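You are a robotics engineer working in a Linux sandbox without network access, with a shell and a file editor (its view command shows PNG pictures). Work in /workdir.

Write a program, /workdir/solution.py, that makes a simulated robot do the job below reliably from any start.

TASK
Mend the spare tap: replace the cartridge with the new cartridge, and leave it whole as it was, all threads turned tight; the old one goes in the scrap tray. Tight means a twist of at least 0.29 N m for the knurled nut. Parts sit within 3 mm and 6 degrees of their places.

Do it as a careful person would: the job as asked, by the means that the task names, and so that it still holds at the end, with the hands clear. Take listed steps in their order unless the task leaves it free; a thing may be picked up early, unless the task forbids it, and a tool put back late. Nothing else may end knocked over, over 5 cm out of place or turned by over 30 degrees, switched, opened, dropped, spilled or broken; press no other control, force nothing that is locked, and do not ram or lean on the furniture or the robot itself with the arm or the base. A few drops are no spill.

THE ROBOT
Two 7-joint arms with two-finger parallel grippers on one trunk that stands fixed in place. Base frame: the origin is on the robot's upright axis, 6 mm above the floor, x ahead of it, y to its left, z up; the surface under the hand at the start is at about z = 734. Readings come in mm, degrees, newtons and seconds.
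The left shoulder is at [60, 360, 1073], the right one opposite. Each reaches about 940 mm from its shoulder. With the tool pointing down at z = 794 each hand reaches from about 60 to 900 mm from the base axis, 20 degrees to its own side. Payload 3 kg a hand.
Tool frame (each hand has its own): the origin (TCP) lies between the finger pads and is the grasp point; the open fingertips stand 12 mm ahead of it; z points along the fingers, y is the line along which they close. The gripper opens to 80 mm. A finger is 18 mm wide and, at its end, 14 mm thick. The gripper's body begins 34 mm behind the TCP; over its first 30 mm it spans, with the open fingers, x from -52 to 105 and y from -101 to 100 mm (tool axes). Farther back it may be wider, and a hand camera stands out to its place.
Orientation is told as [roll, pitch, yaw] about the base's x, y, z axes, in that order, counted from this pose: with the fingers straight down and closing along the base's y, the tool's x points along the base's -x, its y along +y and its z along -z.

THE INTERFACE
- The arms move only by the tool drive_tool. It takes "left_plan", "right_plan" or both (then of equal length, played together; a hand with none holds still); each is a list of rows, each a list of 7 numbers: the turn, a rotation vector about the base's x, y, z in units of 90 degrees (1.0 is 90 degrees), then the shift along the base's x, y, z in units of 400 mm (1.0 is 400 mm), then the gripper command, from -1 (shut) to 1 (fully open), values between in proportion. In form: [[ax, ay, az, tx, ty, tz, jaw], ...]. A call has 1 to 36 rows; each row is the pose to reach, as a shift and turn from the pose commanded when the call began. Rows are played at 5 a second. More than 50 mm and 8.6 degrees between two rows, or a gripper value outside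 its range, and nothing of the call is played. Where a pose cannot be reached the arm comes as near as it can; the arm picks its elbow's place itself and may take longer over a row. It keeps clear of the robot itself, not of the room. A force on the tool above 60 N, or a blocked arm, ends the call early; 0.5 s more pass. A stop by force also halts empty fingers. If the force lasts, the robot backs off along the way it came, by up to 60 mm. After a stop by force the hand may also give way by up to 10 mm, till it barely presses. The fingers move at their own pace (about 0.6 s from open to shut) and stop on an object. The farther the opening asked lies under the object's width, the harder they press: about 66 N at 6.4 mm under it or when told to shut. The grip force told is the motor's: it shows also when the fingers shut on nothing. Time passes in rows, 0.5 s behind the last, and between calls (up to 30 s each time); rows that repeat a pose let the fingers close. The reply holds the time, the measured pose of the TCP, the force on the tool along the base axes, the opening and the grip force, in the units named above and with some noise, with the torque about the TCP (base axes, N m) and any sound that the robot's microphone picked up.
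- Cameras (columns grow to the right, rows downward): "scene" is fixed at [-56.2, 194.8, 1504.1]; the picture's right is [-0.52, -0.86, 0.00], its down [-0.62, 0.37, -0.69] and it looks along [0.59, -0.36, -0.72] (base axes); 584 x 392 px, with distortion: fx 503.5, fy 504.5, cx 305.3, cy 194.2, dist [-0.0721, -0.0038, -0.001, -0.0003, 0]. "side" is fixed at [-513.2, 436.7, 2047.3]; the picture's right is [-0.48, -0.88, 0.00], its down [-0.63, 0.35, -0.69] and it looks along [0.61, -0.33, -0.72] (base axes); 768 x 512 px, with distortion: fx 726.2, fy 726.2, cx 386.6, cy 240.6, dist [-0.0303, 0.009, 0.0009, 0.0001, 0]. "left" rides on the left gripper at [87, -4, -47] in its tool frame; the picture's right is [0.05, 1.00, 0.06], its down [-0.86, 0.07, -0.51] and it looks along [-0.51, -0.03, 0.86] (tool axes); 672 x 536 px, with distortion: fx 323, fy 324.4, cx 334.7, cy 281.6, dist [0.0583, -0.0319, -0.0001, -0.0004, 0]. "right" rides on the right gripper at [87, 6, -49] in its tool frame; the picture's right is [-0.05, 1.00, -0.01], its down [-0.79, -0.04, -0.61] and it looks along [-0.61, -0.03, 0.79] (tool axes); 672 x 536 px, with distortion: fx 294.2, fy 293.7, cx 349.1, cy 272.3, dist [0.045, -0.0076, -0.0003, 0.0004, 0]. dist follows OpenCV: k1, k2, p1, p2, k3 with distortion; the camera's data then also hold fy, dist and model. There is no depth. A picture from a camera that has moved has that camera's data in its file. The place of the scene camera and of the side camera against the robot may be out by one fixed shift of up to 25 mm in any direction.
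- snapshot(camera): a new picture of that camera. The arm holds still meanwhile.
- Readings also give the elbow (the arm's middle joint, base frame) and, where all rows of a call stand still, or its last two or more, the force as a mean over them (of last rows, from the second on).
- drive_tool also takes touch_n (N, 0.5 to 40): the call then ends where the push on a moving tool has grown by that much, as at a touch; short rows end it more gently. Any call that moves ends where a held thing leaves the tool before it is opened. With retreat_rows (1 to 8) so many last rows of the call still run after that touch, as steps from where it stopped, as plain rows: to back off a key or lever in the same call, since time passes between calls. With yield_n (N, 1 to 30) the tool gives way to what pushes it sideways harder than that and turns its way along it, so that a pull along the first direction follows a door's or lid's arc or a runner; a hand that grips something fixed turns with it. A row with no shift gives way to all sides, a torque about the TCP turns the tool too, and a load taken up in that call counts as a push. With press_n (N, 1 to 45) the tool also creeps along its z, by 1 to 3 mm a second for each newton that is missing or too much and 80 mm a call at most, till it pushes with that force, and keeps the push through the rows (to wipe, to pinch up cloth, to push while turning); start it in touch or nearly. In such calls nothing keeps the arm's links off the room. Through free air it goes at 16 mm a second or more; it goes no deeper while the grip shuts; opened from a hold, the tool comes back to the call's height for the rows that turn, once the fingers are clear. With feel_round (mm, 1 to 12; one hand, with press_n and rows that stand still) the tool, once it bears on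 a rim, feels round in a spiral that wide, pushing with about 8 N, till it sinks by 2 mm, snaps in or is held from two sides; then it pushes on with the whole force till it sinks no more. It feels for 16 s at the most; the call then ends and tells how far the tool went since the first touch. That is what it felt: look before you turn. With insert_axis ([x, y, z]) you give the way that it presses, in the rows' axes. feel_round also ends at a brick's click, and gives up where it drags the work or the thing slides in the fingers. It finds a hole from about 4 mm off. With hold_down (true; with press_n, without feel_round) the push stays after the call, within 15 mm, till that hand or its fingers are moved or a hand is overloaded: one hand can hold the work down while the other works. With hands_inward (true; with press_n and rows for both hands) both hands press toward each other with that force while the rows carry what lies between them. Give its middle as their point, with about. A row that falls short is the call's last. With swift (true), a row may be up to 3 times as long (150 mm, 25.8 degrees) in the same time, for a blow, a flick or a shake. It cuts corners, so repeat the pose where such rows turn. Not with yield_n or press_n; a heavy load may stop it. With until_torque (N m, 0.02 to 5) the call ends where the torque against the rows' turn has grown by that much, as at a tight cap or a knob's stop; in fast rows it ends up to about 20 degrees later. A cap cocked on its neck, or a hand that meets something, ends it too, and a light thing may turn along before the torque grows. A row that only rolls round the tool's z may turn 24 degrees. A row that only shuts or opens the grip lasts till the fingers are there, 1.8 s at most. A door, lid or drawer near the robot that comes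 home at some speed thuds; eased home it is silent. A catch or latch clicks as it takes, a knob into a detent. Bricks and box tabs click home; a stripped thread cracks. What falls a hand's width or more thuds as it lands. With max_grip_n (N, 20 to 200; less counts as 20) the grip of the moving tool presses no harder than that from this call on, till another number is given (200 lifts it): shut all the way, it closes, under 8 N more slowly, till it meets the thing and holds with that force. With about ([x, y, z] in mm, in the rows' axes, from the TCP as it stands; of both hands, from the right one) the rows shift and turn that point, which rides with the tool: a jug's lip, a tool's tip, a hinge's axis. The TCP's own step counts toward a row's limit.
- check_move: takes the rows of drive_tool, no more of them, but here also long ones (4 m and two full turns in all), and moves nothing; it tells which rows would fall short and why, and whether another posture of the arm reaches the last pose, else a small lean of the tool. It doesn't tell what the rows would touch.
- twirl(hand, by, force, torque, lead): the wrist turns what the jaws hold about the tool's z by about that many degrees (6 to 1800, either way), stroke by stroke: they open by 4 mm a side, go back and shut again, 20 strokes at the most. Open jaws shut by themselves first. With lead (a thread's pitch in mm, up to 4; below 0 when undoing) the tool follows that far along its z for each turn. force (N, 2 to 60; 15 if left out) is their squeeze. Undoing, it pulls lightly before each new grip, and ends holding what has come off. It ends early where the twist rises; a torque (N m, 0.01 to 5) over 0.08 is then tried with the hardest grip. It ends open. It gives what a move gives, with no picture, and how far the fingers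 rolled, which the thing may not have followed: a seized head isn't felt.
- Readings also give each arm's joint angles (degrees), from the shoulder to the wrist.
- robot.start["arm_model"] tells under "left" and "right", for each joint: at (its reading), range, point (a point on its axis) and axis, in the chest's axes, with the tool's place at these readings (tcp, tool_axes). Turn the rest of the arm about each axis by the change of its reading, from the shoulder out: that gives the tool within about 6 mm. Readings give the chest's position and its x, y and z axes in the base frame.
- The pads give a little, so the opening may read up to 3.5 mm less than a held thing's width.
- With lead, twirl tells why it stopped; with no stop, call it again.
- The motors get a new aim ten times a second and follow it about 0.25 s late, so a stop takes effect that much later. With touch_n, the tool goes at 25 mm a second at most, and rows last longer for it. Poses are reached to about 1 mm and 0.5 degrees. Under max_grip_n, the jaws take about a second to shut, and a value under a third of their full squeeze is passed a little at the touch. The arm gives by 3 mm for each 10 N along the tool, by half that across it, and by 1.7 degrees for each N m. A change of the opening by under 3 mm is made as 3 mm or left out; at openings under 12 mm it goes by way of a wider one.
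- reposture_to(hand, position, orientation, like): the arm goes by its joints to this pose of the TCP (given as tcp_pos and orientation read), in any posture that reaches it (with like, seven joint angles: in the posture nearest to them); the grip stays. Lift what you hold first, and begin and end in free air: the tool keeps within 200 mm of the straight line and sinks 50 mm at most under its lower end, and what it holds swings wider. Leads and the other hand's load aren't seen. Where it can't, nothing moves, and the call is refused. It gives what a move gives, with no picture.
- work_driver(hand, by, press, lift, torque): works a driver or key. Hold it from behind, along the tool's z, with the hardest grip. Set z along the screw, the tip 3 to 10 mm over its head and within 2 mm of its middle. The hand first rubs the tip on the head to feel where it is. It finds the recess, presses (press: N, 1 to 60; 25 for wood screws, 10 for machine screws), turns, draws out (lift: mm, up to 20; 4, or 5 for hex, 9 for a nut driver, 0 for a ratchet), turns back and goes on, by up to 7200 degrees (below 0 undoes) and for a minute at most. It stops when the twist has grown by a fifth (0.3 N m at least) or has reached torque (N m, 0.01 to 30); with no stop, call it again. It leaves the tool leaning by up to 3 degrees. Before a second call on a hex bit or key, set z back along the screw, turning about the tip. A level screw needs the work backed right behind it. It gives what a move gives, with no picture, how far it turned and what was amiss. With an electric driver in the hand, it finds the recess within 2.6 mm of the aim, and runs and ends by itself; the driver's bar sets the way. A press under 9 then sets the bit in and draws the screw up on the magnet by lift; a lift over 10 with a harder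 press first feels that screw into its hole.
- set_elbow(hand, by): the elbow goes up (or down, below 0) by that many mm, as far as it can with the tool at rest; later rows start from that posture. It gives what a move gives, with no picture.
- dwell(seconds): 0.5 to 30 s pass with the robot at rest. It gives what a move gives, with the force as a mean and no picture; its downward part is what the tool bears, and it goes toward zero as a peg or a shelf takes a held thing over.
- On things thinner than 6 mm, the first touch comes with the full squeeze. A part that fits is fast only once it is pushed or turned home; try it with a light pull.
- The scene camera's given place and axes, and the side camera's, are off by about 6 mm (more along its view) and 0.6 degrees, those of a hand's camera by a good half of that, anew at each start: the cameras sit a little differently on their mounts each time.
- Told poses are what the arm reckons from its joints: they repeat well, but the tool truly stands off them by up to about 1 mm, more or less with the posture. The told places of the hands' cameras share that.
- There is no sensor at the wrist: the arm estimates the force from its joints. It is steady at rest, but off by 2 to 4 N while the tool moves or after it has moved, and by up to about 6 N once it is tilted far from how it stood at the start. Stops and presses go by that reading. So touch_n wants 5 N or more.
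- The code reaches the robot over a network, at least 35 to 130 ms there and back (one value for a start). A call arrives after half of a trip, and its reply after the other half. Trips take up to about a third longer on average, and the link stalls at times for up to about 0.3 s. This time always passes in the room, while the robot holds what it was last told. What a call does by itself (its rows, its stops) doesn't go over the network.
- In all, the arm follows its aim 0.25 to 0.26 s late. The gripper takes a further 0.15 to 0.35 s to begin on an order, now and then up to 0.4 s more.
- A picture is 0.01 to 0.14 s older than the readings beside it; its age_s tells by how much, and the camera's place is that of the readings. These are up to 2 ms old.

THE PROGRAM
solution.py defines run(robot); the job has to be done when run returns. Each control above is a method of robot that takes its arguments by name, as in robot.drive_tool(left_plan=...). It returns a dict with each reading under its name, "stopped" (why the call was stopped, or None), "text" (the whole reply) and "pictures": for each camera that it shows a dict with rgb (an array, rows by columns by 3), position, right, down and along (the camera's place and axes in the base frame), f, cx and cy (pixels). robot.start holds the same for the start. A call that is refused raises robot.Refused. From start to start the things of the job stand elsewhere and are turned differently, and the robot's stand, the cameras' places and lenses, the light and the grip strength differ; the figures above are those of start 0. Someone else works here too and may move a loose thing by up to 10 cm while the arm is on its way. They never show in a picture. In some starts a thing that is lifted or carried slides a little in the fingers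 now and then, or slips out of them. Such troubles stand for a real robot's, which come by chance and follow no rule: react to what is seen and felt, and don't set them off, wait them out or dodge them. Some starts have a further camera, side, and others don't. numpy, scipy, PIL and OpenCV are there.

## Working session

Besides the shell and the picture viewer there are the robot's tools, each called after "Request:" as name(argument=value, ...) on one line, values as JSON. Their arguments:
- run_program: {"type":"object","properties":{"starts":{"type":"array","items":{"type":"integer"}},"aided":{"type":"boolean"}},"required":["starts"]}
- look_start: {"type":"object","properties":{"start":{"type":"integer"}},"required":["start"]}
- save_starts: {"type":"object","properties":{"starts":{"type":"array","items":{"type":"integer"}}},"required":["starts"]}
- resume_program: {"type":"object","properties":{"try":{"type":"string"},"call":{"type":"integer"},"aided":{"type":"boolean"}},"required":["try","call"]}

Start 0 reads:
time: 0.0
left_tcp_pos: [656.9, 188.1, 1078.1]
left_orientation: [0.0, 0.0, -0.1]
left_wrist_force: [0.0, 0.0, 0.0]
left_ft_torque: [0.0, 0.0, 0.0]
left_opening: 80.0
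left_grasp_force: 0.0
left_joint angles: [11.1, 12.4, 5.4, 101.3, -1.3, 66.3, 16.8]
left_elbow: [204.1, 323.8, 1364.1]
right_tcp_pos: [480.5, -266.6, 1054.1]
right_orientation: [0.0, -0.1, -0.1]
right_wrist_force: [0.0, 0.0, 0.0]
right_ft_torque: [0.0, 0.0, 0.0]
right_opening: 80.0
right_grasp_force: 0.1
right_joint angles: [6.2, -19.2, 6.0, 141.7, 2.4, 57.4, 10.7]
right_elbow: [33.0, -354.0, 1398.2]
chest position: [0.0, -0.1, 1073.0]
chest axes: [[1.0, -0.0003, 0.0], [0.0003, 1.0, 0.0], [0.0, 0.0, 1.0]]
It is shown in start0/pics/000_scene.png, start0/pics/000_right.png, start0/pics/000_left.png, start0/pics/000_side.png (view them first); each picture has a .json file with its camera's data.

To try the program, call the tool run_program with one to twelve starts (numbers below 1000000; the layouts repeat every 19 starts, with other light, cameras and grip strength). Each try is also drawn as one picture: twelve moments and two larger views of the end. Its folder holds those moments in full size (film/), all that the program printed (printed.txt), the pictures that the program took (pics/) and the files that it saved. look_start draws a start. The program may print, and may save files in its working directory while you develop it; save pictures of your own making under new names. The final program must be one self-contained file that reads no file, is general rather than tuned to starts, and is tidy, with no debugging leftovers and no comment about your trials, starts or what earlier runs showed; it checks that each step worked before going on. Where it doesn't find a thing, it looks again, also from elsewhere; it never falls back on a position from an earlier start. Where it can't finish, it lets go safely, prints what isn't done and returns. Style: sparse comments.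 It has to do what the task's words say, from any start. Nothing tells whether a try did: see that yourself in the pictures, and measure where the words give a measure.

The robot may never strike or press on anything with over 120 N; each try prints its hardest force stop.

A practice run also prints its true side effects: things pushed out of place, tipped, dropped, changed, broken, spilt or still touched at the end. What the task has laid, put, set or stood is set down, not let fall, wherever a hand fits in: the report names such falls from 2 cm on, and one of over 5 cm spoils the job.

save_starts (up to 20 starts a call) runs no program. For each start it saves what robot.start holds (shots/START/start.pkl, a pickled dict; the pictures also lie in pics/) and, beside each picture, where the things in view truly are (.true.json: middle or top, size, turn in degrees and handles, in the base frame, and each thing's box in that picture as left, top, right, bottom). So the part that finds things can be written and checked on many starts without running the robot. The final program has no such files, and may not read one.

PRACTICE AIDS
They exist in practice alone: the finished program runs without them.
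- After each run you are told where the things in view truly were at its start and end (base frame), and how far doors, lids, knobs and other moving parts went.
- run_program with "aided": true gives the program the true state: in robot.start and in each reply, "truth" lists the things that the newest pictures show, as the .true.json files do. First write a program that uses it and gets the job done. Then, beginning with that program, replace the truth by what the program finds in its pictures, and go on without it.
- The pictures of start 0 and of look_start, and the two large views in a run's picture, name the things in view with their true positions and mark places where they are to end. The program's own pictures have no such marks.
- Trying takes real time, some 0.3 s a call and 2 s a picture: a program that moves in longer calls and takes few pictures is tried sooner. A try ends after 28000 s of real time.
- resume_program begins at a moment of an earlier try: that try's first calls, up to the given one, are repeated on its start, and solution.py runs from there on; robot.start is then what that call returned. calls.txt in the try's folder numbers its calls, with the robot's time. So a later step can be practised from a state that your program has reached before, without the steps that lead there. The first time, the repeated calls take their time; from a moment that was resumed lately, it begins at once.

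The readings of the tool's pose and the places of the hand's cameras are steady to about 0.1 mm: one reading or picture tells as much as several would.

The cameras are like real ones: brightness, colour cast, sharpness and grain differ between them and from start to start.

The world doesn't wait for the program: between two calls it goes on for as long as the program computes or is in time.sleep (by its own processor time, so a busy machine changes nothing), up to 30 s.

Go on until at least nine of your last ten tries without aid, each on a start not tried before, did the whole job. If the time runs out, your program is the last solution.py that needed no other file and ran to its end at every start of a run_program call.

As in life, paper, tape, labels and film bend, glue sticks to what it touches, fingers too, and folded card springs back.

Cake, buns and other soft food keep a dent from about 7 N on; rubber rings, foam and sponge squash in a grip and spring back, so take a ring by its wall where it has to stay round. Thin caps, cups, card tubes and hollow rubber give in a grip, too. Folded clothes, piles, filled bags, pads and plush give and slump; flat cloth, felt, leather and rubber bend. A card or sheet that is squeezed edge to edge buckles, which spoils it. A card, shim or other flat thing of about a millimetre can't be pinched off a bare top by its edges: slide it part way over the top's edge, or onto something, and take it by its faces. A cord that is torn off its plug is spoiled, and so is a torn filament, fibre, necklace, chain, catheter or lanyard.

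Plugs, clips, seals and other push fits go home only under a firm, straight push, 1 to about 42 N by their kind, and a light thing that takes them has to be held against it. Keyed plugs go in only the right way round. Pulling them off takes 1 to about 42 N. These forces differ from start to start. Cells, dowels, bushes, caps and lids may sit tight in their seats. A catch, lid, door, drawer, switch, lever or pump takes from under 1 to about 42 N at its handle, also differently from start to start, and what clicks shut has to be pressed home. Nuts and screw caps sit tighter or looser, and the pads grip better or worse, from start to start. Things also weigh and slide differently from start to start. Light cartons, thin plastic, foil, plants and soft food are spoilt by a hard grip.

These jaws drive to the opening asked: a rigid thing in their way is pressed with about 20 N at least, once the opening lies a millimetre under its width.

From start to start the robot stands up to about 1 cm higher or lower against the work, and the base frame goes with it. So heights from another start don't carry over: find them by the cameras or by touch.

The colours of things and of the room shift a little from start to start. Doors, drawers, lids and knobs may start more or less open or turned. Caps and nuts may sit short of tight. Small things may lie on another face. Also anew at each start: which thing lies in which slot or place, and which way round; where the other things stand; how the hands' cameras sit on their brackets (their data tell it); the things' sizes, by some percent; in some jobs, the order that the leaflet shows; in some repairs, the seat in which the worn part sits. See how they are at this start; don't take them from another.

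```bash
cd /workdir && ls -laR . | head -50 && for f in start0/pics/*.json; do echo $f; cat $f; echo; done; nproc; free -g; python3 -c "import cv2, numpy, scipy; print(cv2.__version__, numpy.__version__, scipy.__version__)"; pip list 2>/dev/null
```

```text
.:
total 16
drwxr-xr-x  4 agent agent 4096 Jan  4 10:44 .
drwxr-xr-x 22 root  root  4096 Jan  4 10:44 ..
drwxr-xr-x  2 agent agent 4096 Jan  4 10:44 pics
drwxr-xr-x  3 agent agent 4096 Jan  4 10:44 start0

./pics:
total 8
drwxr-xr-x 2 agent agent 4096 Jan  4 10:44 .
drwxr-xr-x 4 agent agent 4096 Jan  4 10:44 ..

./start0:
total 12
drwxr-xr-x 3 agent agent 4096 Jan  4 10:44 .
drwxr-xr-x 4 agent agent 4096 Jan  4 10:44 ..
drwxr-xr-x 2 agent agent 4096 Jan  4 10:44 pics

./start0/pics:
total 1936
drwxr-xr-x 2 agent agent   4096 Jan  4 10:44 .
drwxr-xr-x 3 agent agent   4096 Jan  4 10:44 ..
-rw-r--r-- 1 agent agent    276 Jan  1  1970 000_left.json
-rw-r--r-- 1 agent agent 445439 Jan  1  1970 000_left.png
-rw-r--r-- 1 agent agent    274 Jan  1  1970 000_right.json
-rw-r--r-- 1 agent agent 471507 Jan  1  1970 000_right.png
-rw-r--r-- 1 agent agent    276 Jan  1  1970 000_scene.json
-rw-r--r-- 1 agent agent 403053 Jan  1  1970 000_scene.png
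-rw-r--r-- 1 agent agent    273 Jan  1  1970 000_side.json
-rw-r--r-- 1 agent agent 628224 Jan  1  1970 000_side.png
start0/pics/000_left.json
{"position": [570.2, 184.1, 1125.4], "right": [-0.0493, 0.997, -0.061], "down": [0.8575, 0.0735, 0.5093], "along": [0.5122, -0.0272, -0.8585], "f": 323.0, "cx": 334.7, "cy": 281.6, "fy": 324.4, "dist": [0.0583, -0.0319, -0.0001, -0.0004, 0], "model": "radial", "age_s": 0.027}
start0/pics/000_right.json
{"position": [394.0, -260.9, 1102.4], "right": [0.0506, 0.9987, 0.0066], "down": [0.7862, -0.0439, 0.6165], "along": [0.616, -0.026, -0.7873], "f": 294.2, "cx": 349.1, "cy": 272.3, "fy": 293.7, "dist": [0.045, -0.0076, -0.0003, 0.0004, 0], "model": "radial", "age_s": 0.024}
start0/pics/000_scene.json
{"position": [-56.2, 194.8, 1504.1], "right": [-0.5161, -0.8565, 0.0], "down": [-0.6165, 0.3715, -0.6942], "along": [0.5946, -0.3583, -0.7198], "f": 503.5, "cx": 305.3, "cy": 194.2, "fy": 504.5, "dist": [-0.0721, -0.0038, -0.001, -0.0003, 0], "model": "radial", "age_s": 0.04}
start0/pics/000_side.json
{"position": [-513.2, 436.7, 2047.3], "right": [-0.4806, -0.8769, 0.0], "down": [-0.6329, 0.3469, -0.6922], "along": [0.607, -0.3327, -0.7217], "f": 726.2, "cx": 386.6, "cy": 240.6, "fy": 726.2, "dist": [-0.0303, 0.009, 0.0009, 0.0001, 0], "model": "radial", "age_s": 0.04}
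2
               total        used        free      shared  buff/cache   available
Mem:               3           0           3           0           0           3
Swap:              0           0           0
4.12.0 2.3.5 1.16.1
```

View /workdir/start0/pics/000_scene.png

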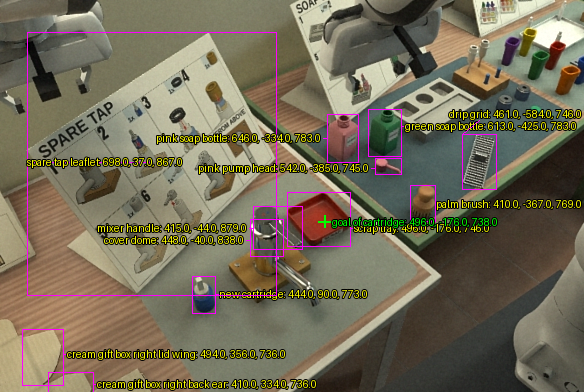

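View /workdir/start0/pics/000_right.png

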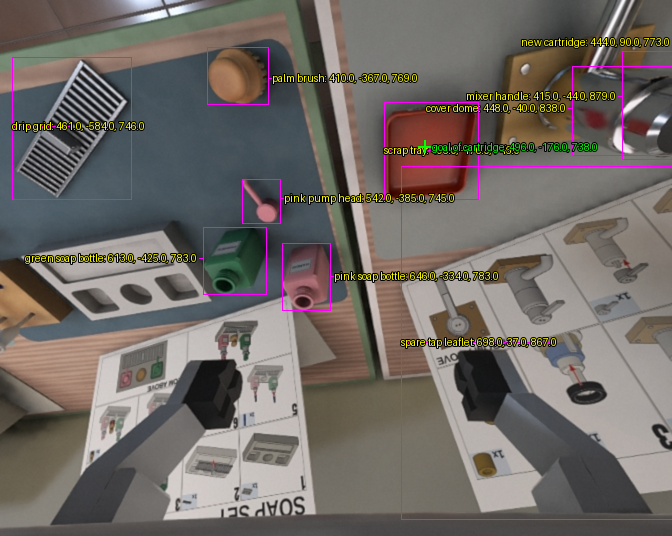

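View /workdir/start0/pics/000_left.png

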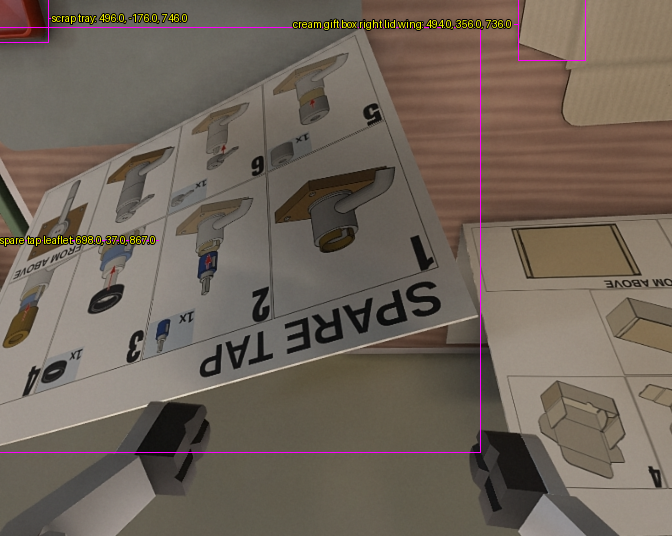

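View /workdir/start0/pics/000_side.png

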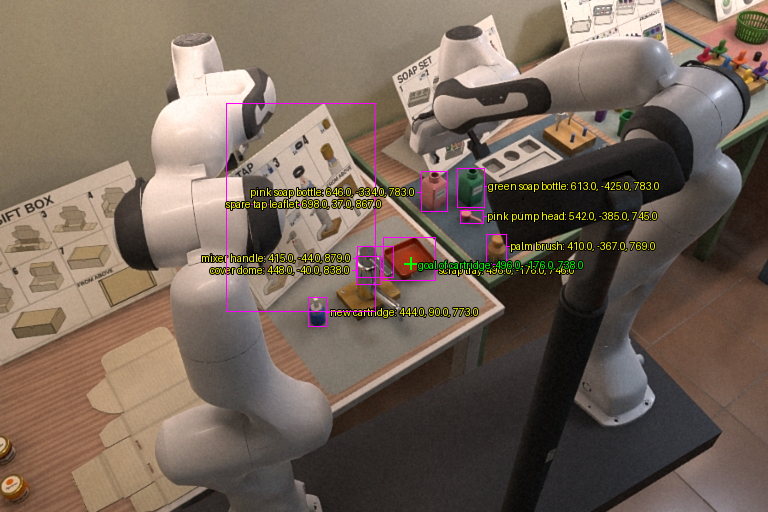

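Request:
save_starts(starts=[0,1,2,3,4,5,6,7,8,9,10,11,12,13,14,15,16,17,18])

```text
shots/0: start.pkl, pics/000_scene.true.json, pics/000_right.true.json, pics/000_left.true.json, pics/000_side.true.json
shots/1: start.pkl, pics/000_scene.true.json, pics/000_right.true.json, pics/000_left.true.json, pics/000_side.true.json
shots/2: start.pkl, pics/000_scene.true.json, pics/000_right.true.json, pics/000_left.true.json, pics/000_side.true.json
shots/3: start.pkl, pics/000_scene.true.json, pics/000_right.true.json, pics/000_left.true.json, pics/000_side.true.json
shots/4: start.pkl, pics/000_scene.true.json, pics/000_right.true.json, pics/000_left.true.json, pics/000_side.true.json
shots/5: start.pkl, pics/000_scene.true.json, pics/000_right.true.json, pics/000_left.true.json, pics/000_side.true.json
shots/6: start.pkl, pics/000_scene.true.json, pics/000_right.true.json, pics/000_left.true.json, pics/000_side.true.json
shots/7: start.pkl, pics/000_scene.true.json, pics/000_right.true.json, pics/000_left.true.json, pics/000_side.true.json
shots/8: start.pkl, pics/000_scene.true.json, pics/000_right.true.json, pics/000_left.true.json, pics/000_side.true.json
shots/9: start.pkl, pics/000_scene.true.json, pics/000_right.true.json, pics/000_left.true.json, pics/000_side.true.json
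shots/10: start.pkl, pics/000_scene.true.json, pics/000_right.true.json, pics/000_left.true.json, pics/000_side.true.json
shots/11: start.pkl, pics/000_scene.true.json, pics/000_right.true.json, pics/000_left.true.json, pics/000_side.true.json
shots/12: start.pkl, pics/000_scene.true.json, pics/000_right.true.json, pics/000_left.true.json, pics/000_side.true.json
shots/13: start.pkl, pics/000_scene.true.json, pics/000_right.true.json, pics/000_left.true.json, pics/000_side.true.json
shots/14: start.pkl, pics/000_scene.true.json, pics/000_right.true.json, pics/000_left.true.json, pics/000_side.true.json
shots/15: start.pkl, pics/000_scene.true.json, pics/000_right.true.json, pics/000_left.true.json, pics/000_side.true.json
shots/16: start.pkl, pics/000_scene.true.json, pics/000_right.true.json, pics/000_left.true.json, pics/000_side.true.json
shots/17: start.pkl, pics/000_scene.true.json, pics/000_right.true.json, pics/000_left.true.json, pics/000_side.true.json
shots/18: start.pkl, pics/000_scene.true.json, pics/000_right.true.json, pics/000_left.true.json, pics/000_side.true.json
```

```bash
cd /workdir && ls shots/0 shots/0/pics; cat shots/0/pics/000_scene.true.json; echo; python3 -c "
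import pickle
d=pickle.load(open('shots/0/start.pkl','rb'))
for k,v in d.items():
    if k=='pictures':
        for c,p in v.items(): print(c,{a:(b if a!='rgb' else b.shape) for a,b in p.items()})
    else: print(k,repr(v))
"
```

```text
shots/0:
pics
start.pkl

shots/0/pics:
000_left.json
000_left.png
000_left.true.json
000_right.json
000_right.png
000_right.true.json
000_scene.json
000_scene.png
000_scene.true.json
000_side.json
000_side.png
000_side.true.json
{"time_s": 0.0, "things": [{"name": "new cartridge", "centre": [444.0, 90.0, 773.0], "size": [34.0, 37.0, 77.0], "yaw": 89.0, "tilt": 0, "foot_top_z": [734.0, 811.0], "box": [192, 276, 215, 313]}, {"name": "cover dome", "centre": [448.0, -40.0, 838.0], "size": [53.0, 53.0, 48.0], "yaw": -83.0, "tilt": 0, "foot_top_z": [814.0, 862.0], "box": [250, 219, 283, 256]}, {"name": "mixer handle", "centre": [415.0, -44.0, 879.0], "size": [41.0, 107.0, 33.0], "yaw": -83.0, "tilt": 0, "foot_top_z": [863.0, 896.0], "box": [253, 206, 302, 249]}, {"name": "scrap", "top": [496.0, -176.0, 738.0], "size": [90.0, 90.0], "yaw": -88.0}, {"name": "spare tap leaflet", "centre": [698.0, 37.0, 867.0], "size": [420.0, 193.0, 265.0], "yaw": -65.0, "tilt": 0, "foot_top_z": [734.0, 1000.0], "box": [27, 32, 276, 295]}, {"name": "palm brush", "centre": [410.0, -367.0, 769.0], "size": [43.0, 43.0, 68.0], "yaw": -88.0, "tilt": 0, "foot_top_z": [734.0, 803.0], "box": [410, 185, 435, 221]}, {"name": "scrap tray", "centre": [496.0, -176.0, 746.0], "size": [96.0, 96.0, 24.0], "yaw": -88.0, "tilt": 0, "foot_top_z": [735.0, 758.0], "box": [287, 192, 350, 246]}, {"name": "pink soap bottle", "centre": [646.0, -334.0, 783.0], "size": [50.0, 50.0, 98.0], "yaw": -78.0, "tilt": 0, "foot_top_z": [734.0, 832.0], "box": [327, 114, 358, 162]}, {"name": "pink pump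 head", "centre": [542.0, -385.0, 745.0], "size": [25.0, 60.0, 21.0], "yaw": -64.0, "tilt": 0, "foot_top_z": [734.0, 755.0], "box": [375, 158, 401, 174]}, {"name": "green soap bottle", "centre": [613.0, -425.0, 783.0], "size": [50.0, 50.0, 98.0], "yaw": -81.0, "tilt": 0, "foot_top_z": [734.0, 832.0], "box": [368, 109, 401, 156]}, {"name": "cream gift box right lid wing", "centre": [494.0, 356.0, 736.0], "handles": [[508.0, 338.0, 736.0]], "moves": "turns", "axis": [-0.99, -0.12, 0.0], "pivot": [489.0, 377.0, 736.0], "now": 0.0, "shut_open": [90.0, 0.0], "box": [22, 329, 63, 385]}, {"name": "cream gift box right back ear", "centre": [410.0, 334.0, 736.0], "handles": [[408.0, 314.0, 736.0]], "moves": "turns", "axis": [-0.99, -0.12, 0.0], "pivot": [409.0, 359.0, 736.0], "now": 0.0, "shut_open": [90.0, 0.0], "box": [48, 372, 93, 403]}, {"name": "drip grid", "centre": [461.0, -584.0, 746.0], "size": [176.0, 45.0, 22.0], "yaw": -55.0, "tilt": 0, "foot_top_z": [734.0, 757.0], "box": [462, 134, 496, 189]}]}
stopped None
text 'time: 0.0\nleft_tcp_pos: [656.9, 188.1, 1078.1]\nleft_orientation: [0.0, 0.0, -0.1]\nleft_wrist_force: [0.0, 0.0, 0.0]\nleft_ft_torque: [0.0, 0.0, 0.0]\nleft_opening: 80.0\nleft_grasp_force: 0.0\nleft_joint angles: [11.1, 12.4, 5.4, 101.3, -1.3, 66.3, 16.8]\nleft_elbow: [204.1, 323.8, 1364.1]\nright_tcp_pos: [480.5, -266.6, 1054.1]\nright_orientation: [0.0, -0.1, -0.1]\nright_wrist_force: [0.0, 0.0, 0.0]\nright_ft_torque: [0.0, 0.0, 0.0]\nright_opening: 80.0\nright_grasp_force: 0.1\nright_joint angles: [6.2, -19.2, 6.0, 141.7, 2.4, 57.4, 10.7]\nright_elbow: [33.0, -354.0, 1398.2]\nchest position: [0.0, -0.1, 1073.0]\nchest axes: [[1.0, -0.0003, 0.0], [0.0003, 1.0, 0.0], [0.0, 0.0, 1.0]]'
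time 0.0
left_tcp_pos [656.9, 188.1, 1078.1]
left_orientation [0.0, 0.0, -0.1]
left_wrist_force [0.0, 0.0, 0.0]
left_ft_torque [0.0, 0.0, 0.0]
left_opening 80.0
left_grasp_force 0.0
left_joint angles [11.1, 12.4, 5.4, 101.3, -1.3, 66.3, 16.8]
left_elbow [204.1, 323.8, 1364.1]
right_tcp_pos [480.5, -266.6, 1054.1]
right_orientation [0.0, -0.1, -0.1]
right_wrist_force [0.0, 0.0, 0.0]
right_ft_torque [0.0, 0.0, 0.0]
right_opening 80.0
right_grasp_force 0.1
right_joint angles [6.2, -19.2, 6.0, 141.7, 2.4, 57.4, 10.7]
right_elbow [33.0, -354.0, 1398.2]
chest position [0.0, -0.1, 1073.0]
chest axes [[1.0, -0.0003, 0.0], [0.0003, 1.0, 0.0], [0.0, 0.0, 1.0]]
scene {'position': array([ -56.2,  194.8, 1504.1]), 'right': array([-0.5161, -0.8565,  0.    ]), 'down': array([-0.6165,  0.3715, -0.6942]), 'along': array([ 0.5946, -0.3583, -0.7198]), 'f': 503.5, 'cx': 305.3, 'cy': 194.2, 'fy': 504.5, 'dist': array([-0.0721, -0.0038, -0.001 , -0.0003,  0.    ]), 'model': 'radial', 'age_s': 0.04, 'rgb': (392, 584, 3)}
right {'position': array([ 394. , -260.9, 1102.4]), 'right': array([0.0506, 0.9987, 0.0066]), 'down': array([ 0.7862, -0.0439,  0.6165]), 'along': array([ 0.616 , -0.026 , -0.7873]), 'f': 294.2, 'cx': 349.1, 'cy': 272.3, 'fy': 293.7, 'dist': array([ 0.045 , -0.0076, -0.0003,  0.0004,  0.    ]), 'model': 'radial', 'age_s': 0.024, 'rgb': (536, 672, 3)}
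left {'position': array([ 570.2,  184.1, 1125.4]), 'right': array([-0.0493,  0.997 , -0.061 ]), 'down': array([0.8575, 0.0735, 0.5093]), 'along': array([ 0.5122, -0.0272, -0.8585]), 'f': 323.0, 'cx': 334.7, 'cy': 281.6, 'fy': 324.4, 'dist': array([ 0.0583, -0.0319, -0.0001, -0.0004,  0.    ]), 'model': 'radial', 'age_s': 0.027, 'rgb': (536, 672, 3)}
side {'position': array([-513.2,  436.7, 2047.3]), 'right': array([-0.4806, -0.8769,  0.    ]), 'down': array([-0.6329,  0.3469, -0.6922]), 'along': array([ 0.607 , -0.3327, -0.7217]), 'f': 726.2, 'cx': 386.6, 'cy': 240.6, 'fy': 726.2, 'dist': array([-0.0303,  0.009 ,  0.0009,  0.0001,  0.    ]), 'model': 'radial', 'age_s': 0.04, 'rgb': (512, 768, 3)}
arm_model {'left': {'at': [11.15, 12.42, 5.35, 101.35, -1.27, 66.31, 16.84], 'range': [[-164.0, 164.0], [-99.0, 99.0], [-164.0, 164.0], [6.0, 174.0], [-164.0, 164.0], [-33.0, 179.0], [-209.0, 119.0]], 'point': [[60.0, 360.0, 0.0], [60.0, 360.0, 0.0], [126.7, 346.9, 308.6], [203.9, 323.8, 290.9], [572.6, 213.8, 212.1], [572.6, 213.8, 212.1], [656.8, 188.3, 105.0]], 'axis': [[0.0, 0.0, -1.0], [0.1933, 0.9811, 0.0], [-0.211, 0.0416, -0.9766], [0.2819, 0.9592, -0.0201], [-0.8761, 0.2659, 0.4021], [0.2905, 0.9569, 0.0002], [0.0003, -0.0003, 1.0]], 'slides': [False, False, False, False, False, False, False], 'tcp': [656.7, 188.3, 5.0], 'tool_axes': [[-1.0, 0.0008, 0.0003], [0.0008, 1.0, 0.0003], [-0.0003, 0.0003, -1.0]]}, 'right': {'at': [6.23, -19.2, 6.01, 141.7, 2.38, 57.36, 10.71], 'range': [[-164.0, 164.0], [-99.0, 99.0], [-164.0, 164.0], [6.0, 174.0], [-164.0, 164.0], [-33.0, 179.0], [-209.0, 119.0]], 'point': [[60.0, -360.0, 0.0], [60.0, -360.0, 0.0], [-43.3, -371.3, 298.4], [32.8, -354.3, 325.4], [393.8, -283.0, 188.1], [393.8, -283.0, 188.1], [480.4, -266.7, 81.2]], 'axis': [[0.0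, 0.0, 1.0], [-0.1086, 0.9941, 0.0], [-0.3269, -0.0357, 0.9444], [-0.2063, 0.9779, -0.0344], [0.8281, 0.1557, -0.5385], [-0.1844, 0.9828, 0.0006], [0.0009, 0.0008, -1.0]], 'slides': [False, False, False, False, False, False, False], 'tcp': [480.5, -266.6, -18.8], 'tool_axes': [[-1.0, 0.0013, -0.0009], [0.0013, 1.0, 0.0008], [0.0009, 0.0008, -1.0]]}}
```

```bash
cd /workdir && python3 -c "
import json,pickle,glob
for s in range(19):
    d=pickle.load(open(f'shots/{s}/start.pkl','rb'))
    print('==',s,list(d['pictures']),d['left_tcp_pos'],d['left_orientation'],d['right_tcp_pos'],d['right_orientation'],d['chest position'])
    for c,p in d['pictures'].items(): print('  ',c,p['rgb'].shape,p['position'],p['f'])
"
```

```text
== 0 ['scene', 'right', 'left', 'side'] [656.9, 188.1, 1078.1] [0.0, 0.0, -0.1] [480.5, -266.6, 1054.1] [0.0, -0.1, -0.1] [0.0, -0.1, 1073.0]
   scene (392, 584, 3) [ -56.2  194.8 1504.1] 503.5
   right (536, 672, 3) [ 394.  -260.9 1102.4] 294.2
   left (536, 672, 3) [ 570.2  184.1 1125.4] 323.0
   side (512, 768, 3) [-513.2  436.7 2047.3] 726.2
== 1 ['scene', 'right', 'left', 'side'] [593.6, 230.2, 1053.0] [0.0, 0.0, 0.0] [555.7, -270.6, 1130.0] [0.0, 0.0, 0.1] [-0.1, 0.1, 1073.0]
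   scene (392, 584, 3) [ -50.3 -682.9 1604.7] 518.8
   right (536, 672, 3) [ 463.5 -274.6 1178. ] 297.7
   left (536, 672, 3) [ 501.4  233.3 1102.6] 291.2
   side (512, 768, 3) [ 277.9  530.4 1393.7] 711.9
== 2 ['scene', 'right', 'left', 'side'] [576.2, 256.8, 1097.5] [-0.1, 0.0, 0.0] [487.9, -181.5, 1063.7] [0.0, 0.0, 0.0] [-0.1, 0.0, 1073.1]
   scene (392, 584, 3) [ 188.5  669.8 1374.1] 503.5
   right (536, 672, 3) [ 393.4 -187.3 1116.3] 302.9
   left (536, 672, 3) [ 484.8  257.2 1150.8] 277.8
   side (512, 768, 3) [ 225.3 -582.6 1385.5] 691.0
== 3 ['scene', 'right', 'left', 'side'] [605.4, 162.6, 1051.9] [0.0, 0.0, 0.0] [483.1, -293.1, 1128.5] [0.0, 0.0, -0.1] [0.1, 0.1, 1072.8]
   scene (392, 584, 3) [ -39.2 -517.7 1391.6] 503.5
   right (536, 672, 3) [ 397.4 -299.1 1178.4] 338.4
   left (536, 672, 3) [ 520.8  161.8 1101.6] 289.0
   side (512, 768, 3) [ 127.2  513.8 1389.7] 704.9
== 4 ['scene', 'right', 'left', 'side'] [504.8, 254.7, 1057.4] [0.0, 0.0, 0.0] [536.8, -196.7, 1133.1] [0.0, 0.0, 0.0] [-0.2, -0.0, 1073.1]
   scene (392, 584, 3) [ 795.6 -273.  1543.8] 441.3
   right (536, 672, 3) [ 446.3 -198.  1185.1] 299.8
   left (536, 672, 3) [ 413.7  248.9 1108.4] 329.5
   side (512, 768, 3) [ 204.4  720.6 1135.2] 704.9
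== 5 ['scene', 'right', 'left', 'side'] [546.0, 332.8, 1107.1] [0.0, 0.0, 0.0] [523.1, -105.8, 1054.8] [0.0, 0.0, 0.0] [-0.1, 0.0, 1073.1]
   scene (392, 584, 3) [ 205.7 -527.9 1406.5] 513.6
   right (536, 672, 3) [ 428.9 -108.7 1105.5] 284.7
   left (536, 672, 3) [ 454.6  332.6 1160.7] 280.6
   side (512, 768, 3) [  64.3  567.6 1470.7] 684.1
== 6 ['scene', 'right', 'left', 'side'] [581.6, 209.9, 1160.0] [0.0, 0.2, 0.0] [459.8, -230.8, 1148.7] [0.0, 0.0, 0.0] [-0.0, 0.0, 1073.2]
   scene (392, 584, 3) [ -25.7 -585.  1393. ] 498.4
   right (536, 672, 3) [ 368.7 -229.5 1195.7] 272.1
   left (536, 672, 3) [ 490.4  205.7 1211.7] 342.0
   side (512, 768, 3) [ -377.9 -1111.   1795.2] 711.9
== 7 ['scene', 'right', 'left', 'side'] [520.9, 291.2, 1114.9] [0.0, 0.0, 0.1] [407.8, -51.6, 1065.0] [0.0, 0.0, 0.0] [0.1, -0.1, 1073.1]
   scene (392, 584, 3) [  52.4  650.4 1384.3] 483.8
   right (536, 672, 3) [ 321.   -55.4 1115.6] 281.6
   left (536, 672, 3) [ 433.6  289.4 1167.6] 344.0
   side (512, 768, 3) [  134.7 -1081.4  1816. ] 684.1
== 8 ['scene', 'right', 'left', 'side'] [461.7, 269.3, 1131.2] [-0.1, -0.1, -0.1] [656.2, -203.3, 1089.9] [0.0, 0.0, 0.0] [0.0, 0.1, 1072.9]
   scene (392, 584, 3) [-200.8  984.3 1866.9] 513.6
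   right (536, 672, 3) [ 565.1 -206.6 1139.2] 290.3
   left (536, 672, 3) [ 369.6  267.8 1184.1] 327.0
   side (512, 768, 3) [ 726.9  416.4 1547.3] 658.5
== 9 ['scene', 'right', 'left', 'side'] [551.7, 313.8, 1152.9] [0.0, 0.0, 0.0] [623.7, -138.5, 1156.7] [0.0, 0.0, 0.0] [0.1, -0.2, 1073.2]
   scene (392, 584, 3) [ 434.1 -455.2 1462.4] 471.9
   right (536, 672, 3) [ 535.1 -141.9 1204.3] 344.0
   left (536, 672, 3) [ 468.5  319.2 1200.5] 268.6
   side (512, 768, 3) [ 182.1  518.7 1465.5] 689.8
== 10 ['scene', 'right', 'left', 'side'] [565.7, 291.9, 1093.8] [0.0, 0.0, 0.0] [589.2, -167.5, 1067.8] [0.2, 0.0, -0.3] [-0.1, -0.0, 1073.0]
   scene (392, 584, 3) [ 151.   558.6 1448.5] 498.5
   right (536, 672, 3) [ 496.4 -162.3 1119.1] 293.8
   left (536, 672, 3) [ 472.5  293.  1145.2] 278.9
   side (512, 768, 3) [  23.6 -728.7 1569. ] 684.1
== 11 ['scene', 'right', 'left', 'side'] [529.1, 286.9, 1074.2] [0.0, 0.0, 0.0] [613.6, -315.3, 1049.4] [0.0, -0.1, 0.0] [0.0, 0.0, 1073.0]
   scene (392, 584, 3) [ 183.7 -593.9 1365.7] 493.6
   right (536, 672, 3) [ 529.8 -314.8 1096.6] 304.7
   left (536, 672, 3) [ 435.2  289.1 1127.7] 276.6
   side (512, 768, 3) [  -96.6 -1169.2  1757.8] 711.9
== 12 ['scene', 'right', 'left', 'side'] [583.3, 180.1, 1059.8] [0.0, 0.0, 0.1] [496.7, -308.4, 1144.2] [0.0, 0.0, 0.1] [-0.0, 0.1, 1073.0]
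   scene (392, 584, 3) [-132.9 -906.4 1471.2] 498.5
   right (536, 672, 3) [ 404.9 -303.1 1193.7] 286.0
   left (536, 672, 3) [ 493.8  176.5 1109.9] 344.0
   side (512, 768, 3) [ 212.3  614.  1305.7] 593.1
== 13 ['scene', 'right', 'left', 'side'] [594.4, 313.5, 1124.6] [0.0, 0.0, 0.0] [525.4, -128.3, 1109.5] [-0.1, 0.0, 0.3] [-0.1, 0.1, 1072.8]
   scene (392, 584, 3) [  15.2  582.8 1405.3] 503.5
   right (536, 672, 3) [ 441.3 -131.7 1159. ] 276.1
   left (536, 672, 3) [ 502.7  313.3 1174.8] 305.6
   side (512, 768, 3) [-110.8 -775.2 1504.5] 697.9
== 14 ['scene', 'right', 'left', 'side'] [500.0, 226.6, 1057.0] [-0.1, 0.3, 0.0] [502.4, -295.7, 1045.4] [0.0, 0.0, 0.0] [0.1, 0.3, 1073.0]
   scene (392, 584, 3) [ -90.5 -261.1 1445.1] 488.7
   right (536, 672, 3) [ 415.4 -300.8 1092.9] 337.4
   left (536, 672, 3) [ 410.   220.7 1108.1] 284.7
   side (512, 768, 3) [ 211.4  603.3 1332.6] 691.0
== 15 ['scene', 'right', 'left', 'side'] [454.3, 279.5, 1097.8] [0.1, -0.1, 0.0] [535.3, -224.4, 1098.4] [0.0, 0.0, 0.1] [-0.1, -0.1, 1072.8]
   scene (392, 584, 3) [ 184.7 -511.9 1458.6] 493.6
   right (536, 672, 3) [ 442.8 -223.6 1150.3] 307.9
   left (536, 672, 3) [ 369.   275.5 1146.7] 318.3
   side (512, 768, 3) [ 783.4  801.2 1690.4] 711.9
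== 16 ['scene', 'right', 'left', 'side'] [428.0, 302.0, 1113.7] [0.0, 0.1, 0.0] [549.1, -128.5, 1082.5] [0.0, 0.0, 0.0] [-0.0, -0.1, 1073.0]
   scene (392, 584, 3) [ 210.1 -870.7 1511.4] 479.1
   right (536, 672, 3) [ 460.2 -125.5 1132.9] 298.7
   left (536, 672, 3) [ 335.8  300.4 1161.4] 326.7
   side (512, 768, 3) [  -3.8  658.5 1337.8] 697.9
== 17 ['scene', 'right', 'left', 'side'] [601.5, 222.4, 1059.1] [0.0, 0.0, 0.1] [627.6, -302.1, 1061.1] [0.0, 0.0, 0.0] [-0.0, 0.1, 1072.9]
   scene (392, 584, 3) [ 927.9 -490.5 1493.1] 420.9
   right (536, 672, 3) [ 535.7 -303.1 1111. ] 320.4
   left (536, 672, 3) [ 516.6  218.6 1109.9] 339.0
   side (512, 768, 3) [ 333.8  -48.  1728.7] 688.3
== 18 ['scene', 'right', 'left', 'side'] [383.4, 347.6, 1138.1] [0.0, 0.1, 0.1] [408.0, -47.6, 1055.9] [0.1, -0.1, 0.0] [0.1, 0.0, 1073.0]
   scene (392, 584, 3) [  21.7  520.4 1481.9] 493.6
   right (536, 672, 3) [ 318.   -48.7 1105.9] 273.8
   left (536, 672, 3) [ 293.6  348.3 1187. ] 329.7
   side (512, 768, 3) [ 726.4  832.4 1706.9] 719.0
```

```bash
cd /workdir && python3 -c "
import json,pickle,glob
for s in range(19):
    T={}
    for f in glob.glob(f'shots/{s}/pics/*.true.json'):
        for t in json.load(open(f))['things']: T[t['name']]=t
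    print('==',s)
    for n in ['new cartridge','cover dome','mixer handle','scrap tray','spare tap leaflet']:
        t=T.pop(n,None)
        if t: print('  ',n,t.get('centre'),t.get('size'),t.get('yaw'),t.get('tilt'),t.get('foot_top_z'))
        else: print('  ',n,None)
    print('     others:',[(n,[int(a) for a in t.get('centre',t.get('top'))[:2]]) for n,t in T.items()][:14])
"
mkdir -p my; python3 -c "
from PIL import Image
for k,rng in enumerate([range(0,6),range(6,12),range(12,19)]):
    W=Image.new('RGB',(584*3,392*(3 if k==2 else 2)))
    for i,s in enumerate(rng):
        W.paste(Image.open(f'shots/{s}/pics/000_scene.png'),((i%3)*584,(i//3)*392))
    W.save(f'my/scenes{k}.png')
"
```

```text
== 0
   new cartridge [444.0, 90.0, 773.0] [34.0, 37.0, 77.0] 89.0 0 [734.0, 811.0]
   cover dome [448.0, -40.0, 838.0] [53.0, 53.0, 48.0] -83.0 0 [814.0, 862.0]
   mixer handle [415.0, -44.0, 879.0] [41.0, 107.0, 33.0] -83.0 0 [863.0, 896.0]
   scrap tray [496.0, -176.0, 746.0] [96.0, 96.0, 24.0] -88.0 0 [735.0, 758.0]
   spare tap leaflet [698.0, 37.0, 867.0] [420.0, 193.0, 265.0] -65.0 0 [734.0, 1000.0]
     others: [('scrap', [496, -176]), ('palm brush', [410, -367]), ('pink soap bottle', [646, -334]), ('pink pump head', [542, -385]), ('green soap bottle', [613, -425]), ('cream gift box right lid wing', [494, 356]), ('cream gift box right back ear', [410, 334]), ('drip grid', [461, -584])]
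== 1
   new cartridge [724.0, 85.0, 770.0] [34.0, 37.0, 76.0] -28.0 0 [732.0, 808.0]
   cover dome [601.0, 1.0, 835.0] [52.0, 52.0, 48.0] -91.0 0 [811.0, 859.0]
   mixer handle [568.0, 1.0, 876.0] [41.0, 107.0, 33.0] -91.0 0 [860.0, 893.0]
   scrap tray None
   spare tap leaflet [871.0, 9.0, 864.0] [420.0, 193.0, 265.0] -95.0 0 [731.0, 997.0]
     others: [('scrap', [630, -127]), ('cream gift box right inner wall', [611, 312]), ('cream gift box right wall top', [601, 342]), ('cream gift box right outer wall', [590, 372]), ('cream gift box right front ear', [508, 353]), ('cream gift box right back ear', [668, 406]), ('palm brush', [580, -333]), ('pink soap bottle', [691, -336]), ('cream gift box', [552, 489]), ('cream gift box front wall', [471, 462]), ('cream gift box right lid wing', [746, 445]), ('pink pump head', [591, -437])]
== 2
   new cartridge [627.0, 93.0, 771.0] [35.0, 38.0, 79.0] 101.0 0 [732.0, 811.0]
   cover dome [506.0, 62.0, 839.0] [54.0, 54.0, 49.0] -94.0 0 [814.0, 863.0]
   mixer handle [472.0, 65.0, 881.0] [42.0, 110.0, 34.0] -94.0 0 [864.0, 898.0]
   scrap tray [536.0, -85.0, 744.0] [95.0, 95.0, 25.0] -84.0 0 [732.0, 757.0]
   spare tap leaflet [798.0, 86.0, 865.0] [420.0, 193.0, 265.0] -105.0 0 [732.0, 997.0]
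     others: [('scrap', [536, -85]), ('pink soap bottle', [605, -248]), ('palm brush', [396, -270]), ('cream gift box right inner wall', [560, 339]), ('green soap bottle', [664, -347]), ('pink pump head', [505, -387]), ('cream gift box right wall top', [552, 370]), ('cream gift box right outer wall', [543, 401]), ('cream gift box right front ear', [460, 387]), ('cream gift box right back ear', [622, 431]), ('cream gift box right lid wing', [703, 464])]
== 3
   new cartridge [363.0, -65.0, 768.0] [34.0, 37.0, 76.0] 7.0 0 [730.0, 806.0]
   cover dome [516.0, -79.0, 833.0] [52.0, 52.0, 47.0] -93.0 0 [809.0, 857.0]
   mixer handle [484.0, -78.0, 874.0] [41.0, 106.0, 33.0] -93.0 0 [858.0, 890.0]
   scrap tray [543.0, -220.0, 742.0] [99.0, 99.0, 23.0] -90.0 0 [730.0, 754.0]
   spare tap leaflet [746.0, -67.0, 863.0] [420.0, 193.0, 265.0] -95.0 0 [730.0, 996.0]
     others: [('scrap', [543, -220]), ('cream gift box right lid wing', [649, 262]), ('cream gift box right back ear', [562, 268]), ('cream gift box right inner wall', [466, 214]), ('cream gift box right wall top', [472, 245]), ('cream gift box right outer wall', [478, 277]), ('palm brush', [514, -384]), ('cream gift box lid', [668, 364]), ('cream gift box back wall', [586, 380]), ('cream gift box tuck flap', [747, 348]), ('pink soap bottle', [587, -437])]
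== 4
   new cartridge [545.0, 134.0, 776.0] [33.0, 36.0, 74.0] 140.0 0 [739.0, 813.0]
   cover dome [484.0, 20.0, 839.0] [51.0, 51.0, 46.0] -93.0 0 [816.0, 862.0]
   mixer handle [452.0, 22.0, 879.0] [40.0, 104.0, 32.0] -93.0 0 [863.0, 895.0]
   scrap tray [502.0, -143.0, 751.0] [96.0, 96.0, 24.0] -86.0 0 [739.0, 763.0]
   spare tap leaflet [810.0, 36.0, 871.0] [420.0, 193.0, 265.0] -88.0 0 [738.0, 1004.0]
     others: [('scrap', [502, -143]), ('cream gift box right inner wall', [415, 421]), ('cream gift box right lid wing', [605, 420]), ('cream gift box right back ear', [523, 448]), ('pink soap bottle', [624, -304]), ('cream gift box right wall top', [429, 450]), ('palm brush', [475, -293]), ('cream gift box right outer wall', [444, 479]), ('green soap bottle', [652, -405]), ('cream gift box lid', [650, 513]), ('cream gift box right front ear', [372, 523])]
== 5
   new cartridge [503.0, 185.0, 772.0] [34.0, 37.0, 76.0] -9.0 0 [734.0, 809.0]
   cover dome [419.0, 48.0, 836.0] [52.0, 52.0, 47.0] -85.0 0 [812.0, 860.0]
   mixer handle [387.0, 46.0, 877.0] [40.0, 106.0, 33.0] -85.0 0 [861.0, 893.0]
   scrap tray [475.0, -96.0, 746.0] [99.0, 99.0, 25.0] -99.0 0 [734.0, 758.0]
   spare tap leaflet [679.0, 128.0, 866.0] [420.0, 193.0, 265.0] -82.0 0 [734.0, 999.0]
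     others: [('scrap', [475, -96]), ('pink soap bottle', [580, -252]), ('palm brush', [409, -285]), ('pink pump head', [481, -321]), ('green soap bottle', [635, -364]), ('cream gift box right lid wing', [474, 480]), ('cream gift box right back ear', [389, 462]), ('cream gift box right inner wall', [310, 385]), ('cream gift box right wall top', [308, 417])]
== 6
   new cartridge [348.0, 27.0, 783.0] [36.0, 39.0, 81.0] -114.0 0 [742.0, 823.0]
   cover dome [457.0, -40.0, 852.0] [56.0, 56.0, 50.0] -86.0 0 [827.0, 877.0]
   mixer handle [422.0, -43.0, 896.0] [43.0, 113.0, 35.0] -86.0 0 [878.0, 913.0]
   scrap tray [492.0, -177.0, 755.0] [95.0, 95.0, 25.0] -82.0 0 [742.0, 767.0]
   spare tap leaflet [658.0, 15.0, 875.0] [420.0, 193.0, 265.0] -82.0 0 [742.0, 1008.0]
     others: [('scrap', [492, -177]), ('palm brush', [485, -363]), ('pink soap bottle', [645, -335])]
== 7
   new cartridge [577.0, 125.0, 782.0] [34.0, 37.0, 77.0] -85.0 0 [744.0, 820.0]
   cover dome [443.0, 110.0, 847.0] [53.0, 53.0, 48.0] -85.0 0 [823.0, 871.0]
   mixer handle [410.0, 107.0, 889.0] [41.0, 107.0, 33.0] -85.0 0 [872.0, 905.0]
   scrap tray [471.0, -24.0, 756.0] [97.0, 97.0, 25.0] -92.0 0 [744.0, 768.0]
   spare tap leaflet [718.0, 229.0, 876.0] [420.0, 193.0, 265.0] -80.0 0 [743.0, 1009.0]
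     others: [('scrap', [471, -24]), ('palm brush', [426, -234]), ('pink pump head', [517, -242]), ('pink soap bottle', [630, -187]), ('cream gift box right inner wall', [442, 407]), ('cream gift box right wall top', [436, 438]), ('green soap bottle', [587, -291]), ('cream gift box right outer wall', [431, 470]), ('cream gift box right back ear', [512, 492]), ('cream gift box right lid wing', [595, 518]), ('cream gift box right front ear', [346, 463])]
== 8
   new cartridge [533.0, 194.0, 787.0] [36.0, 40.0, 82.0] -62.0 0 [746.0, 828.0]
   cover dome [579.0, 63.0, 857.0] [56.0, 56.0, 51.0] -93.0 0 [831.0, 882.0]
   mixer handle [543.0, 64.0, 901.0] [44.0, 114.0, 35.0] -93.0 0 [884.0, 919.0]
   scrap tray [600.0, -63.0, 758.0] [95.0, 95.0, 23.0] -104.0 0 [746.0, 770.0]
   spare tap leaflet [806.0, 47.0, 879.0] [420.0, 193.0, 265.0] -88.0 0 [746.0, 1012.0]
     others: [('scrap', [600, -63]), ('pink soap bottle', [733, -253]), ('green soap bottle', [664, -343]), ('pink pump head', [604, -296]), ('palm brush', [490, -293]), ('cream gift box right front ear', [595, 372]), ('cream gift box front wall', [510, 450])]
== 9
   new cartridge [617.0, 56.0, 778.0] [36.0, 39.0, 81.0] -154.0 0 [737.0, 818.0]
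   cover dome [551.0, 84.0, 847.0] [56.0, 56.0, 51.0] -89.0 0 [821.0, 872.0]
   mixer handle [516.0, 83.0, 891.0] [43.0, 113.0, 35.0] -89.0 0 [873.0, 908.0]
   scrap tray [564.0, -76.0, 749.0] [99.0, 99.0, 24.0] -86.0 0 [737.0, 761.0]
   spare tap leaflet None
     others: [('scrap', [564, -76]), ('pink soap bottle', [748, -229]), ('green soap bottle', [673, -324]), ('palm brush', [488, -234]), ('cream gift box right front ear', [517, 412]), ('pink pump head', [592, -268]), ('cream gift box right inner wall', [625, 435]), ('cream gift box right wall top', [600, 454]), ('cream gift box right outer wall', [574, 474])]
== 10
   new cartridge [618.0, 300.0, 769.0] [33.0, 36.0, 75.0] -148.0 1 [731.0, 807.0]
   cover dome [546.0, 83.0, 833.0] [51.0, 51.0, 47.0] -91.0 0 [810.0, 856.0]
   mixer handle [514.0, 84.0, 873.0] [40.0, 105.0, 32.0] -91.0 0 [857.0, 889.0]
   scrap tray [562.0, -46.0, 743.0] [94.0, 94.0, 23.0] -91.0 0 [732.0, 755.0]
   spare tap leaflet [853.0, 109.0, 864.0] [420.0, 193.0, 265.0] -95.0 0 [731.0, 997.0]
     others: [('scrap', [562, -46]), ('pink soap bottle', [659, -227]), ('green soap bottle', [655, -316]), ('palm brush', [477, -266]), ('pink pump head', [559, -368]), ('cream gift box right lid wing', [595, 450]), ('cream gift box right back ear', [510, 468]), ('cream gift box right inner wall', [406, 429]), ('cream gift box right wall top', [417, 459]), ('cream gift box right outer wall', [428, 490]), ('cream gift box lid', [629, 547])]
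== 11
   new cartridge [436.0, 76.0, 768.0] [33.0, 36.0, 74.0] -134.0 0 [731.0, 805.0]
   cover dome [499.0, -34.0, 831.0] [51.0, 51.0, 46.0] -86.0 0 [808.0, 854.0]
   mixer handle [467.0, -37.0, 871.0] [40.0, 104.0, 32.0] -86.0 0 [856.0, 887.0]
   scrap tray [605.0, 136.0, 743.0] [93.0, 93.0, 23.0] -166.0 0 [731.0, 754.0]
   spare tap leaflet None
     others: [('scrap', [605, 136]), ('pink soap bottle', [644, -373]), ('green soap bottle', [728, -398]), ('palm brush', [497, -382]), ('pink pump head', [581, -430]), ('cream gift box right lid wing', [493, 306]), ('cream gift box lid', [568, 377]), ('cream gift box tuck flap', [622, 318]), ('cream gift box right back ear', [426, 362]), ('cream gift box back wall', [511, 438]), ('cream gift box left lid wing', [644, 446]), ('cream gift box right outer wall', [363, 418])]
== 12
   new cartridge [557.0, -199.0, 771.0] [32.0, 35.0, 72.0] 114.0 0 [734.0, 807.0]
   cover dome [468.0, -54.0, 832.0] [50.0, 50.0, 45.0] -94.0 0 [809.0, 854.0]
   mixer handle [437.0, -52.0, 871.0] [39.0, 101.0, 31.0] -94.0 0 [855.0, 886.0]
   scrap tray [368.0, 64.0, 747.0] [93.0, 93.0, 25.0] -145.0 0 [734.0, 759.0]
   spare tap leaflet [747.0, -56.0, 867.0] [420.0, 193.0, 265.0] -94.0 0 [734.0, 1000.0]
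     others: [('scrap', [368, 64]), ('cream gift box right inner wall', [591, 291]), ('cream gift box right wall top', [570, 315]), ('cream gift box right front ear', [480, 291]), ('cream gift box right outer wall', [549, 340]), ('pink soap bottle', [536, -374]), ('cream gift box right back ear', [608, 400]), ('palm brush', [361, -357]), ('green soap bottle', [607, -450]), ('cream gift box front wall', [405, 377]), ('cream gift box', [469, 433])]
== 13
   new cartridge [478.0, 142.0, 770.0] [32.0, 35.0, 72.0] 151.0 0 [734.0, 806.0]
   cover dome [461.0, 54.0, 831.0] [49.0, 49.0, 45.0] -85.0 0 [809.0, 853.0]
   mixer handle [430.0, 51.0, 870.0] [38.0, 100.0, 31.0] -85.0 0 [854.0, 885.0]
   scrap tray [484.0, -85.0, 746.0] [96.0, 96.0, 23.0] -97.0 0 [734.0, 757.0]
   spare tap leaflet [679.0, 142.0, 867.0] [420.0, 193.0, 265.0] -83.0 0 [734.0, 1000.0]
     others: [('scrap', [484, -85]), ('palm brush', [465, -287]), ('pink soap bottle', [691, -238]), ('pink pump head', [523, -314]), ('green soap bottle', [667, -340]), ('cream gift box right lid wing', [556, 509]), ('cream gift box right back ear', [470, 496])]
== 14
   new cartridge [574.0, 56.0, 770.0] [32.0, 35.0, 71.0] -49.0 0 [734.0, 805.0]
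   cover dome [488.0, -25.0, 830.0] [49.0, 49.0, 44.0] -96.0 0 [808.0, 853.0]
   mixer handle [457.0, -22.0, 869.0] [38.0, 99.0, 31.0] -96.0 0 [854.0, 884.0]
   scrap tray [493.0, -172.0, 746.0] [98.0, 98.0, 24.0] -82.0 0 [734.0, 758.0]
   spare tap leaflet None
     others: [('scrap', [493, -172]), ('pink soap bottle', [610, -340]), ('palm brush', [400, -317]), ('pink pump head', [497, -374]), ('green soap bottle', [602, -439]), ('cream gift box right inner wall', [478, 290]), ('cream gift box right wall top', [476, 322]), ('cream gift box right outer wall', [474, 354]), ('cream gift box right back ear', [557, 368]), ('cream gift box right front ear', [389, 357]), ('cream gift box right lid wing', [643, 385]), ('cream gift box', [466, 477])]
== 15
   new cartridge [537.0, 101.0, 769.0] [33.0, 36.0, 75.0] 77.0 0 [732.0, 807.0]
   cover dome [468.0, 34.0, 833.0] [51.0, 51.0, 47.0] -89.0 0 [810.0, 857.0]
   mixer handle [436.0, 34.0, 874.0] [40.0, 105.0, 32.0] -89.0 0 [858.0, 890.0]
   scrap tray [493.0, -91.0, 744.0] [96.0, 96.0, 24.0] -102.0 0 [732.0, 756.0]
   spare tap leaflet None
     others: [('scrap', [493, -91]), ('palm brush', [505, -262]), ('pink soap bottle', [646, -282]), ('green soap bottle', [579, -379]), ('cream gift box right lid wing', [503, 316]), ('pink pump head', [479, -325]), ('cream gift box right back ear', [421, 346]), ('cream gift box right wall top', [328, 349]), ('cream gift box right inner wall', [313, 321]), ('cream gift box right outer wall', [343, 378]), ('cream gift box lid', [550, 408]), ('cream gift box back wall', [476, 447])]
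== 16
   new cartridge [398.0, 258.0, 787.0] [34.0, 37.0, 75.0] 142.0 0 [749.0, 825.0]
   cover dome [454.0, 110.0, 851.0] [52.0, 52.0, 47.0] -83.0 0 [828.0, 875.0]
   mixer handle [422.0, 106.0, 892.0] [40.0, 106.0, 32.0] -83.0 0 [876.0, 908.0]
   scrap tray [512.0, -29.0, 761.0] [97.0, 97.0, 24.0] -97.0 0 [749.0, 773.0]
   spare tap leaflet [693.0, 237.0, 882.0] [420.0, 193.0, 265.0] -82.0 0 [749.0, 1015.0]
     others: [('scrap', [512, -29]), ('palm brush', [504, -183]), ('pink soap bottle', [670, -184]), ('pink pump head', [551, -244]), ('green soap bottle', [657, -270]), ('cream gift box right inner wall', [478, 518]), ('cream gift box right front ear', [368, 531]), ('cream gift box right wall top', [460, 544])]
== 17
   new cartridge [572.0, 162.0, 783.0] [36.0, 39.0, 81.0] -83.0 0 [743.0, 824.0]
   cover dome [575.0, -39.0, 852.0] [55.0, 55.0, 50.0] -92.0 0 [827.0, 877.0]
   mixer handle [540.0, -38.0, 896.0] [43.0, 113.0, 35.0] -92.0 0 [878.0, 913.0]
   scrap tray [608.0, -187.0, 755.0] [93.0, 93.0, 23.0] -87.0 0 [743.0, 766.0]
   spare tap leaflet None
     others: [('scrap', [608, -187]), ('pink soap bottle', [739, -352]), ('green soap bottle', [673, -438]), ('cream gift box right back ear', [623, 280]), ('cream gift box right inner wall', [530, 220]), ('cream gift box right wall top', [535, 252]), ('cream gift box right outer wall', [539, 284]), ('palm brush', [505, -391]), ('pink pump head', [579, -408]), ('cream gift box right lid wing', [710, 279]), ('cream gift box right front ear', [457, 303]), ('cream gift box back wall', [641, 393])]
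== 18
   new cartridge [433.0, 328.0, 771.0] [32.0, 35.0, 71.0] 89.0 1 [735.0, 807.0]
   cover dome [431.0, 106.0, 832.0] [49.0, 49.0, 44.0] -83.0 0 [809.0, 854.0]
   mixer handle [401.0, 102.0, 870.0] [38.0, 100.0, 31.0] -83.0 0 [855.0, 886.0]
   scrap tray [491.0, -49.0, 748.0] [96.0, 96.0, 25.0] -78.0 0 [735.0, 760.0]
   spare tap leaflet [678.0, 162.0, 868.0] [420.0, 193.0, 265.0] -90.0 0 [735.0, 1001.0]
     others: [('scrap', [491, -49]), ('palm brush', [422, -242]), ('pink pump head', [537, -231]), ('pink soap bottle', [636, -190]), ('green soap bottle', [602, -289]), ('cream gift box right back ear', [400, 475]), ('cream gift box right lid wing', [478, 437]), ('cream gift box right inner wall', [290, 463]), ('cream gift box right wall top', [308, 490]), ('cream gift box right outer wall', [326, 516])]
```

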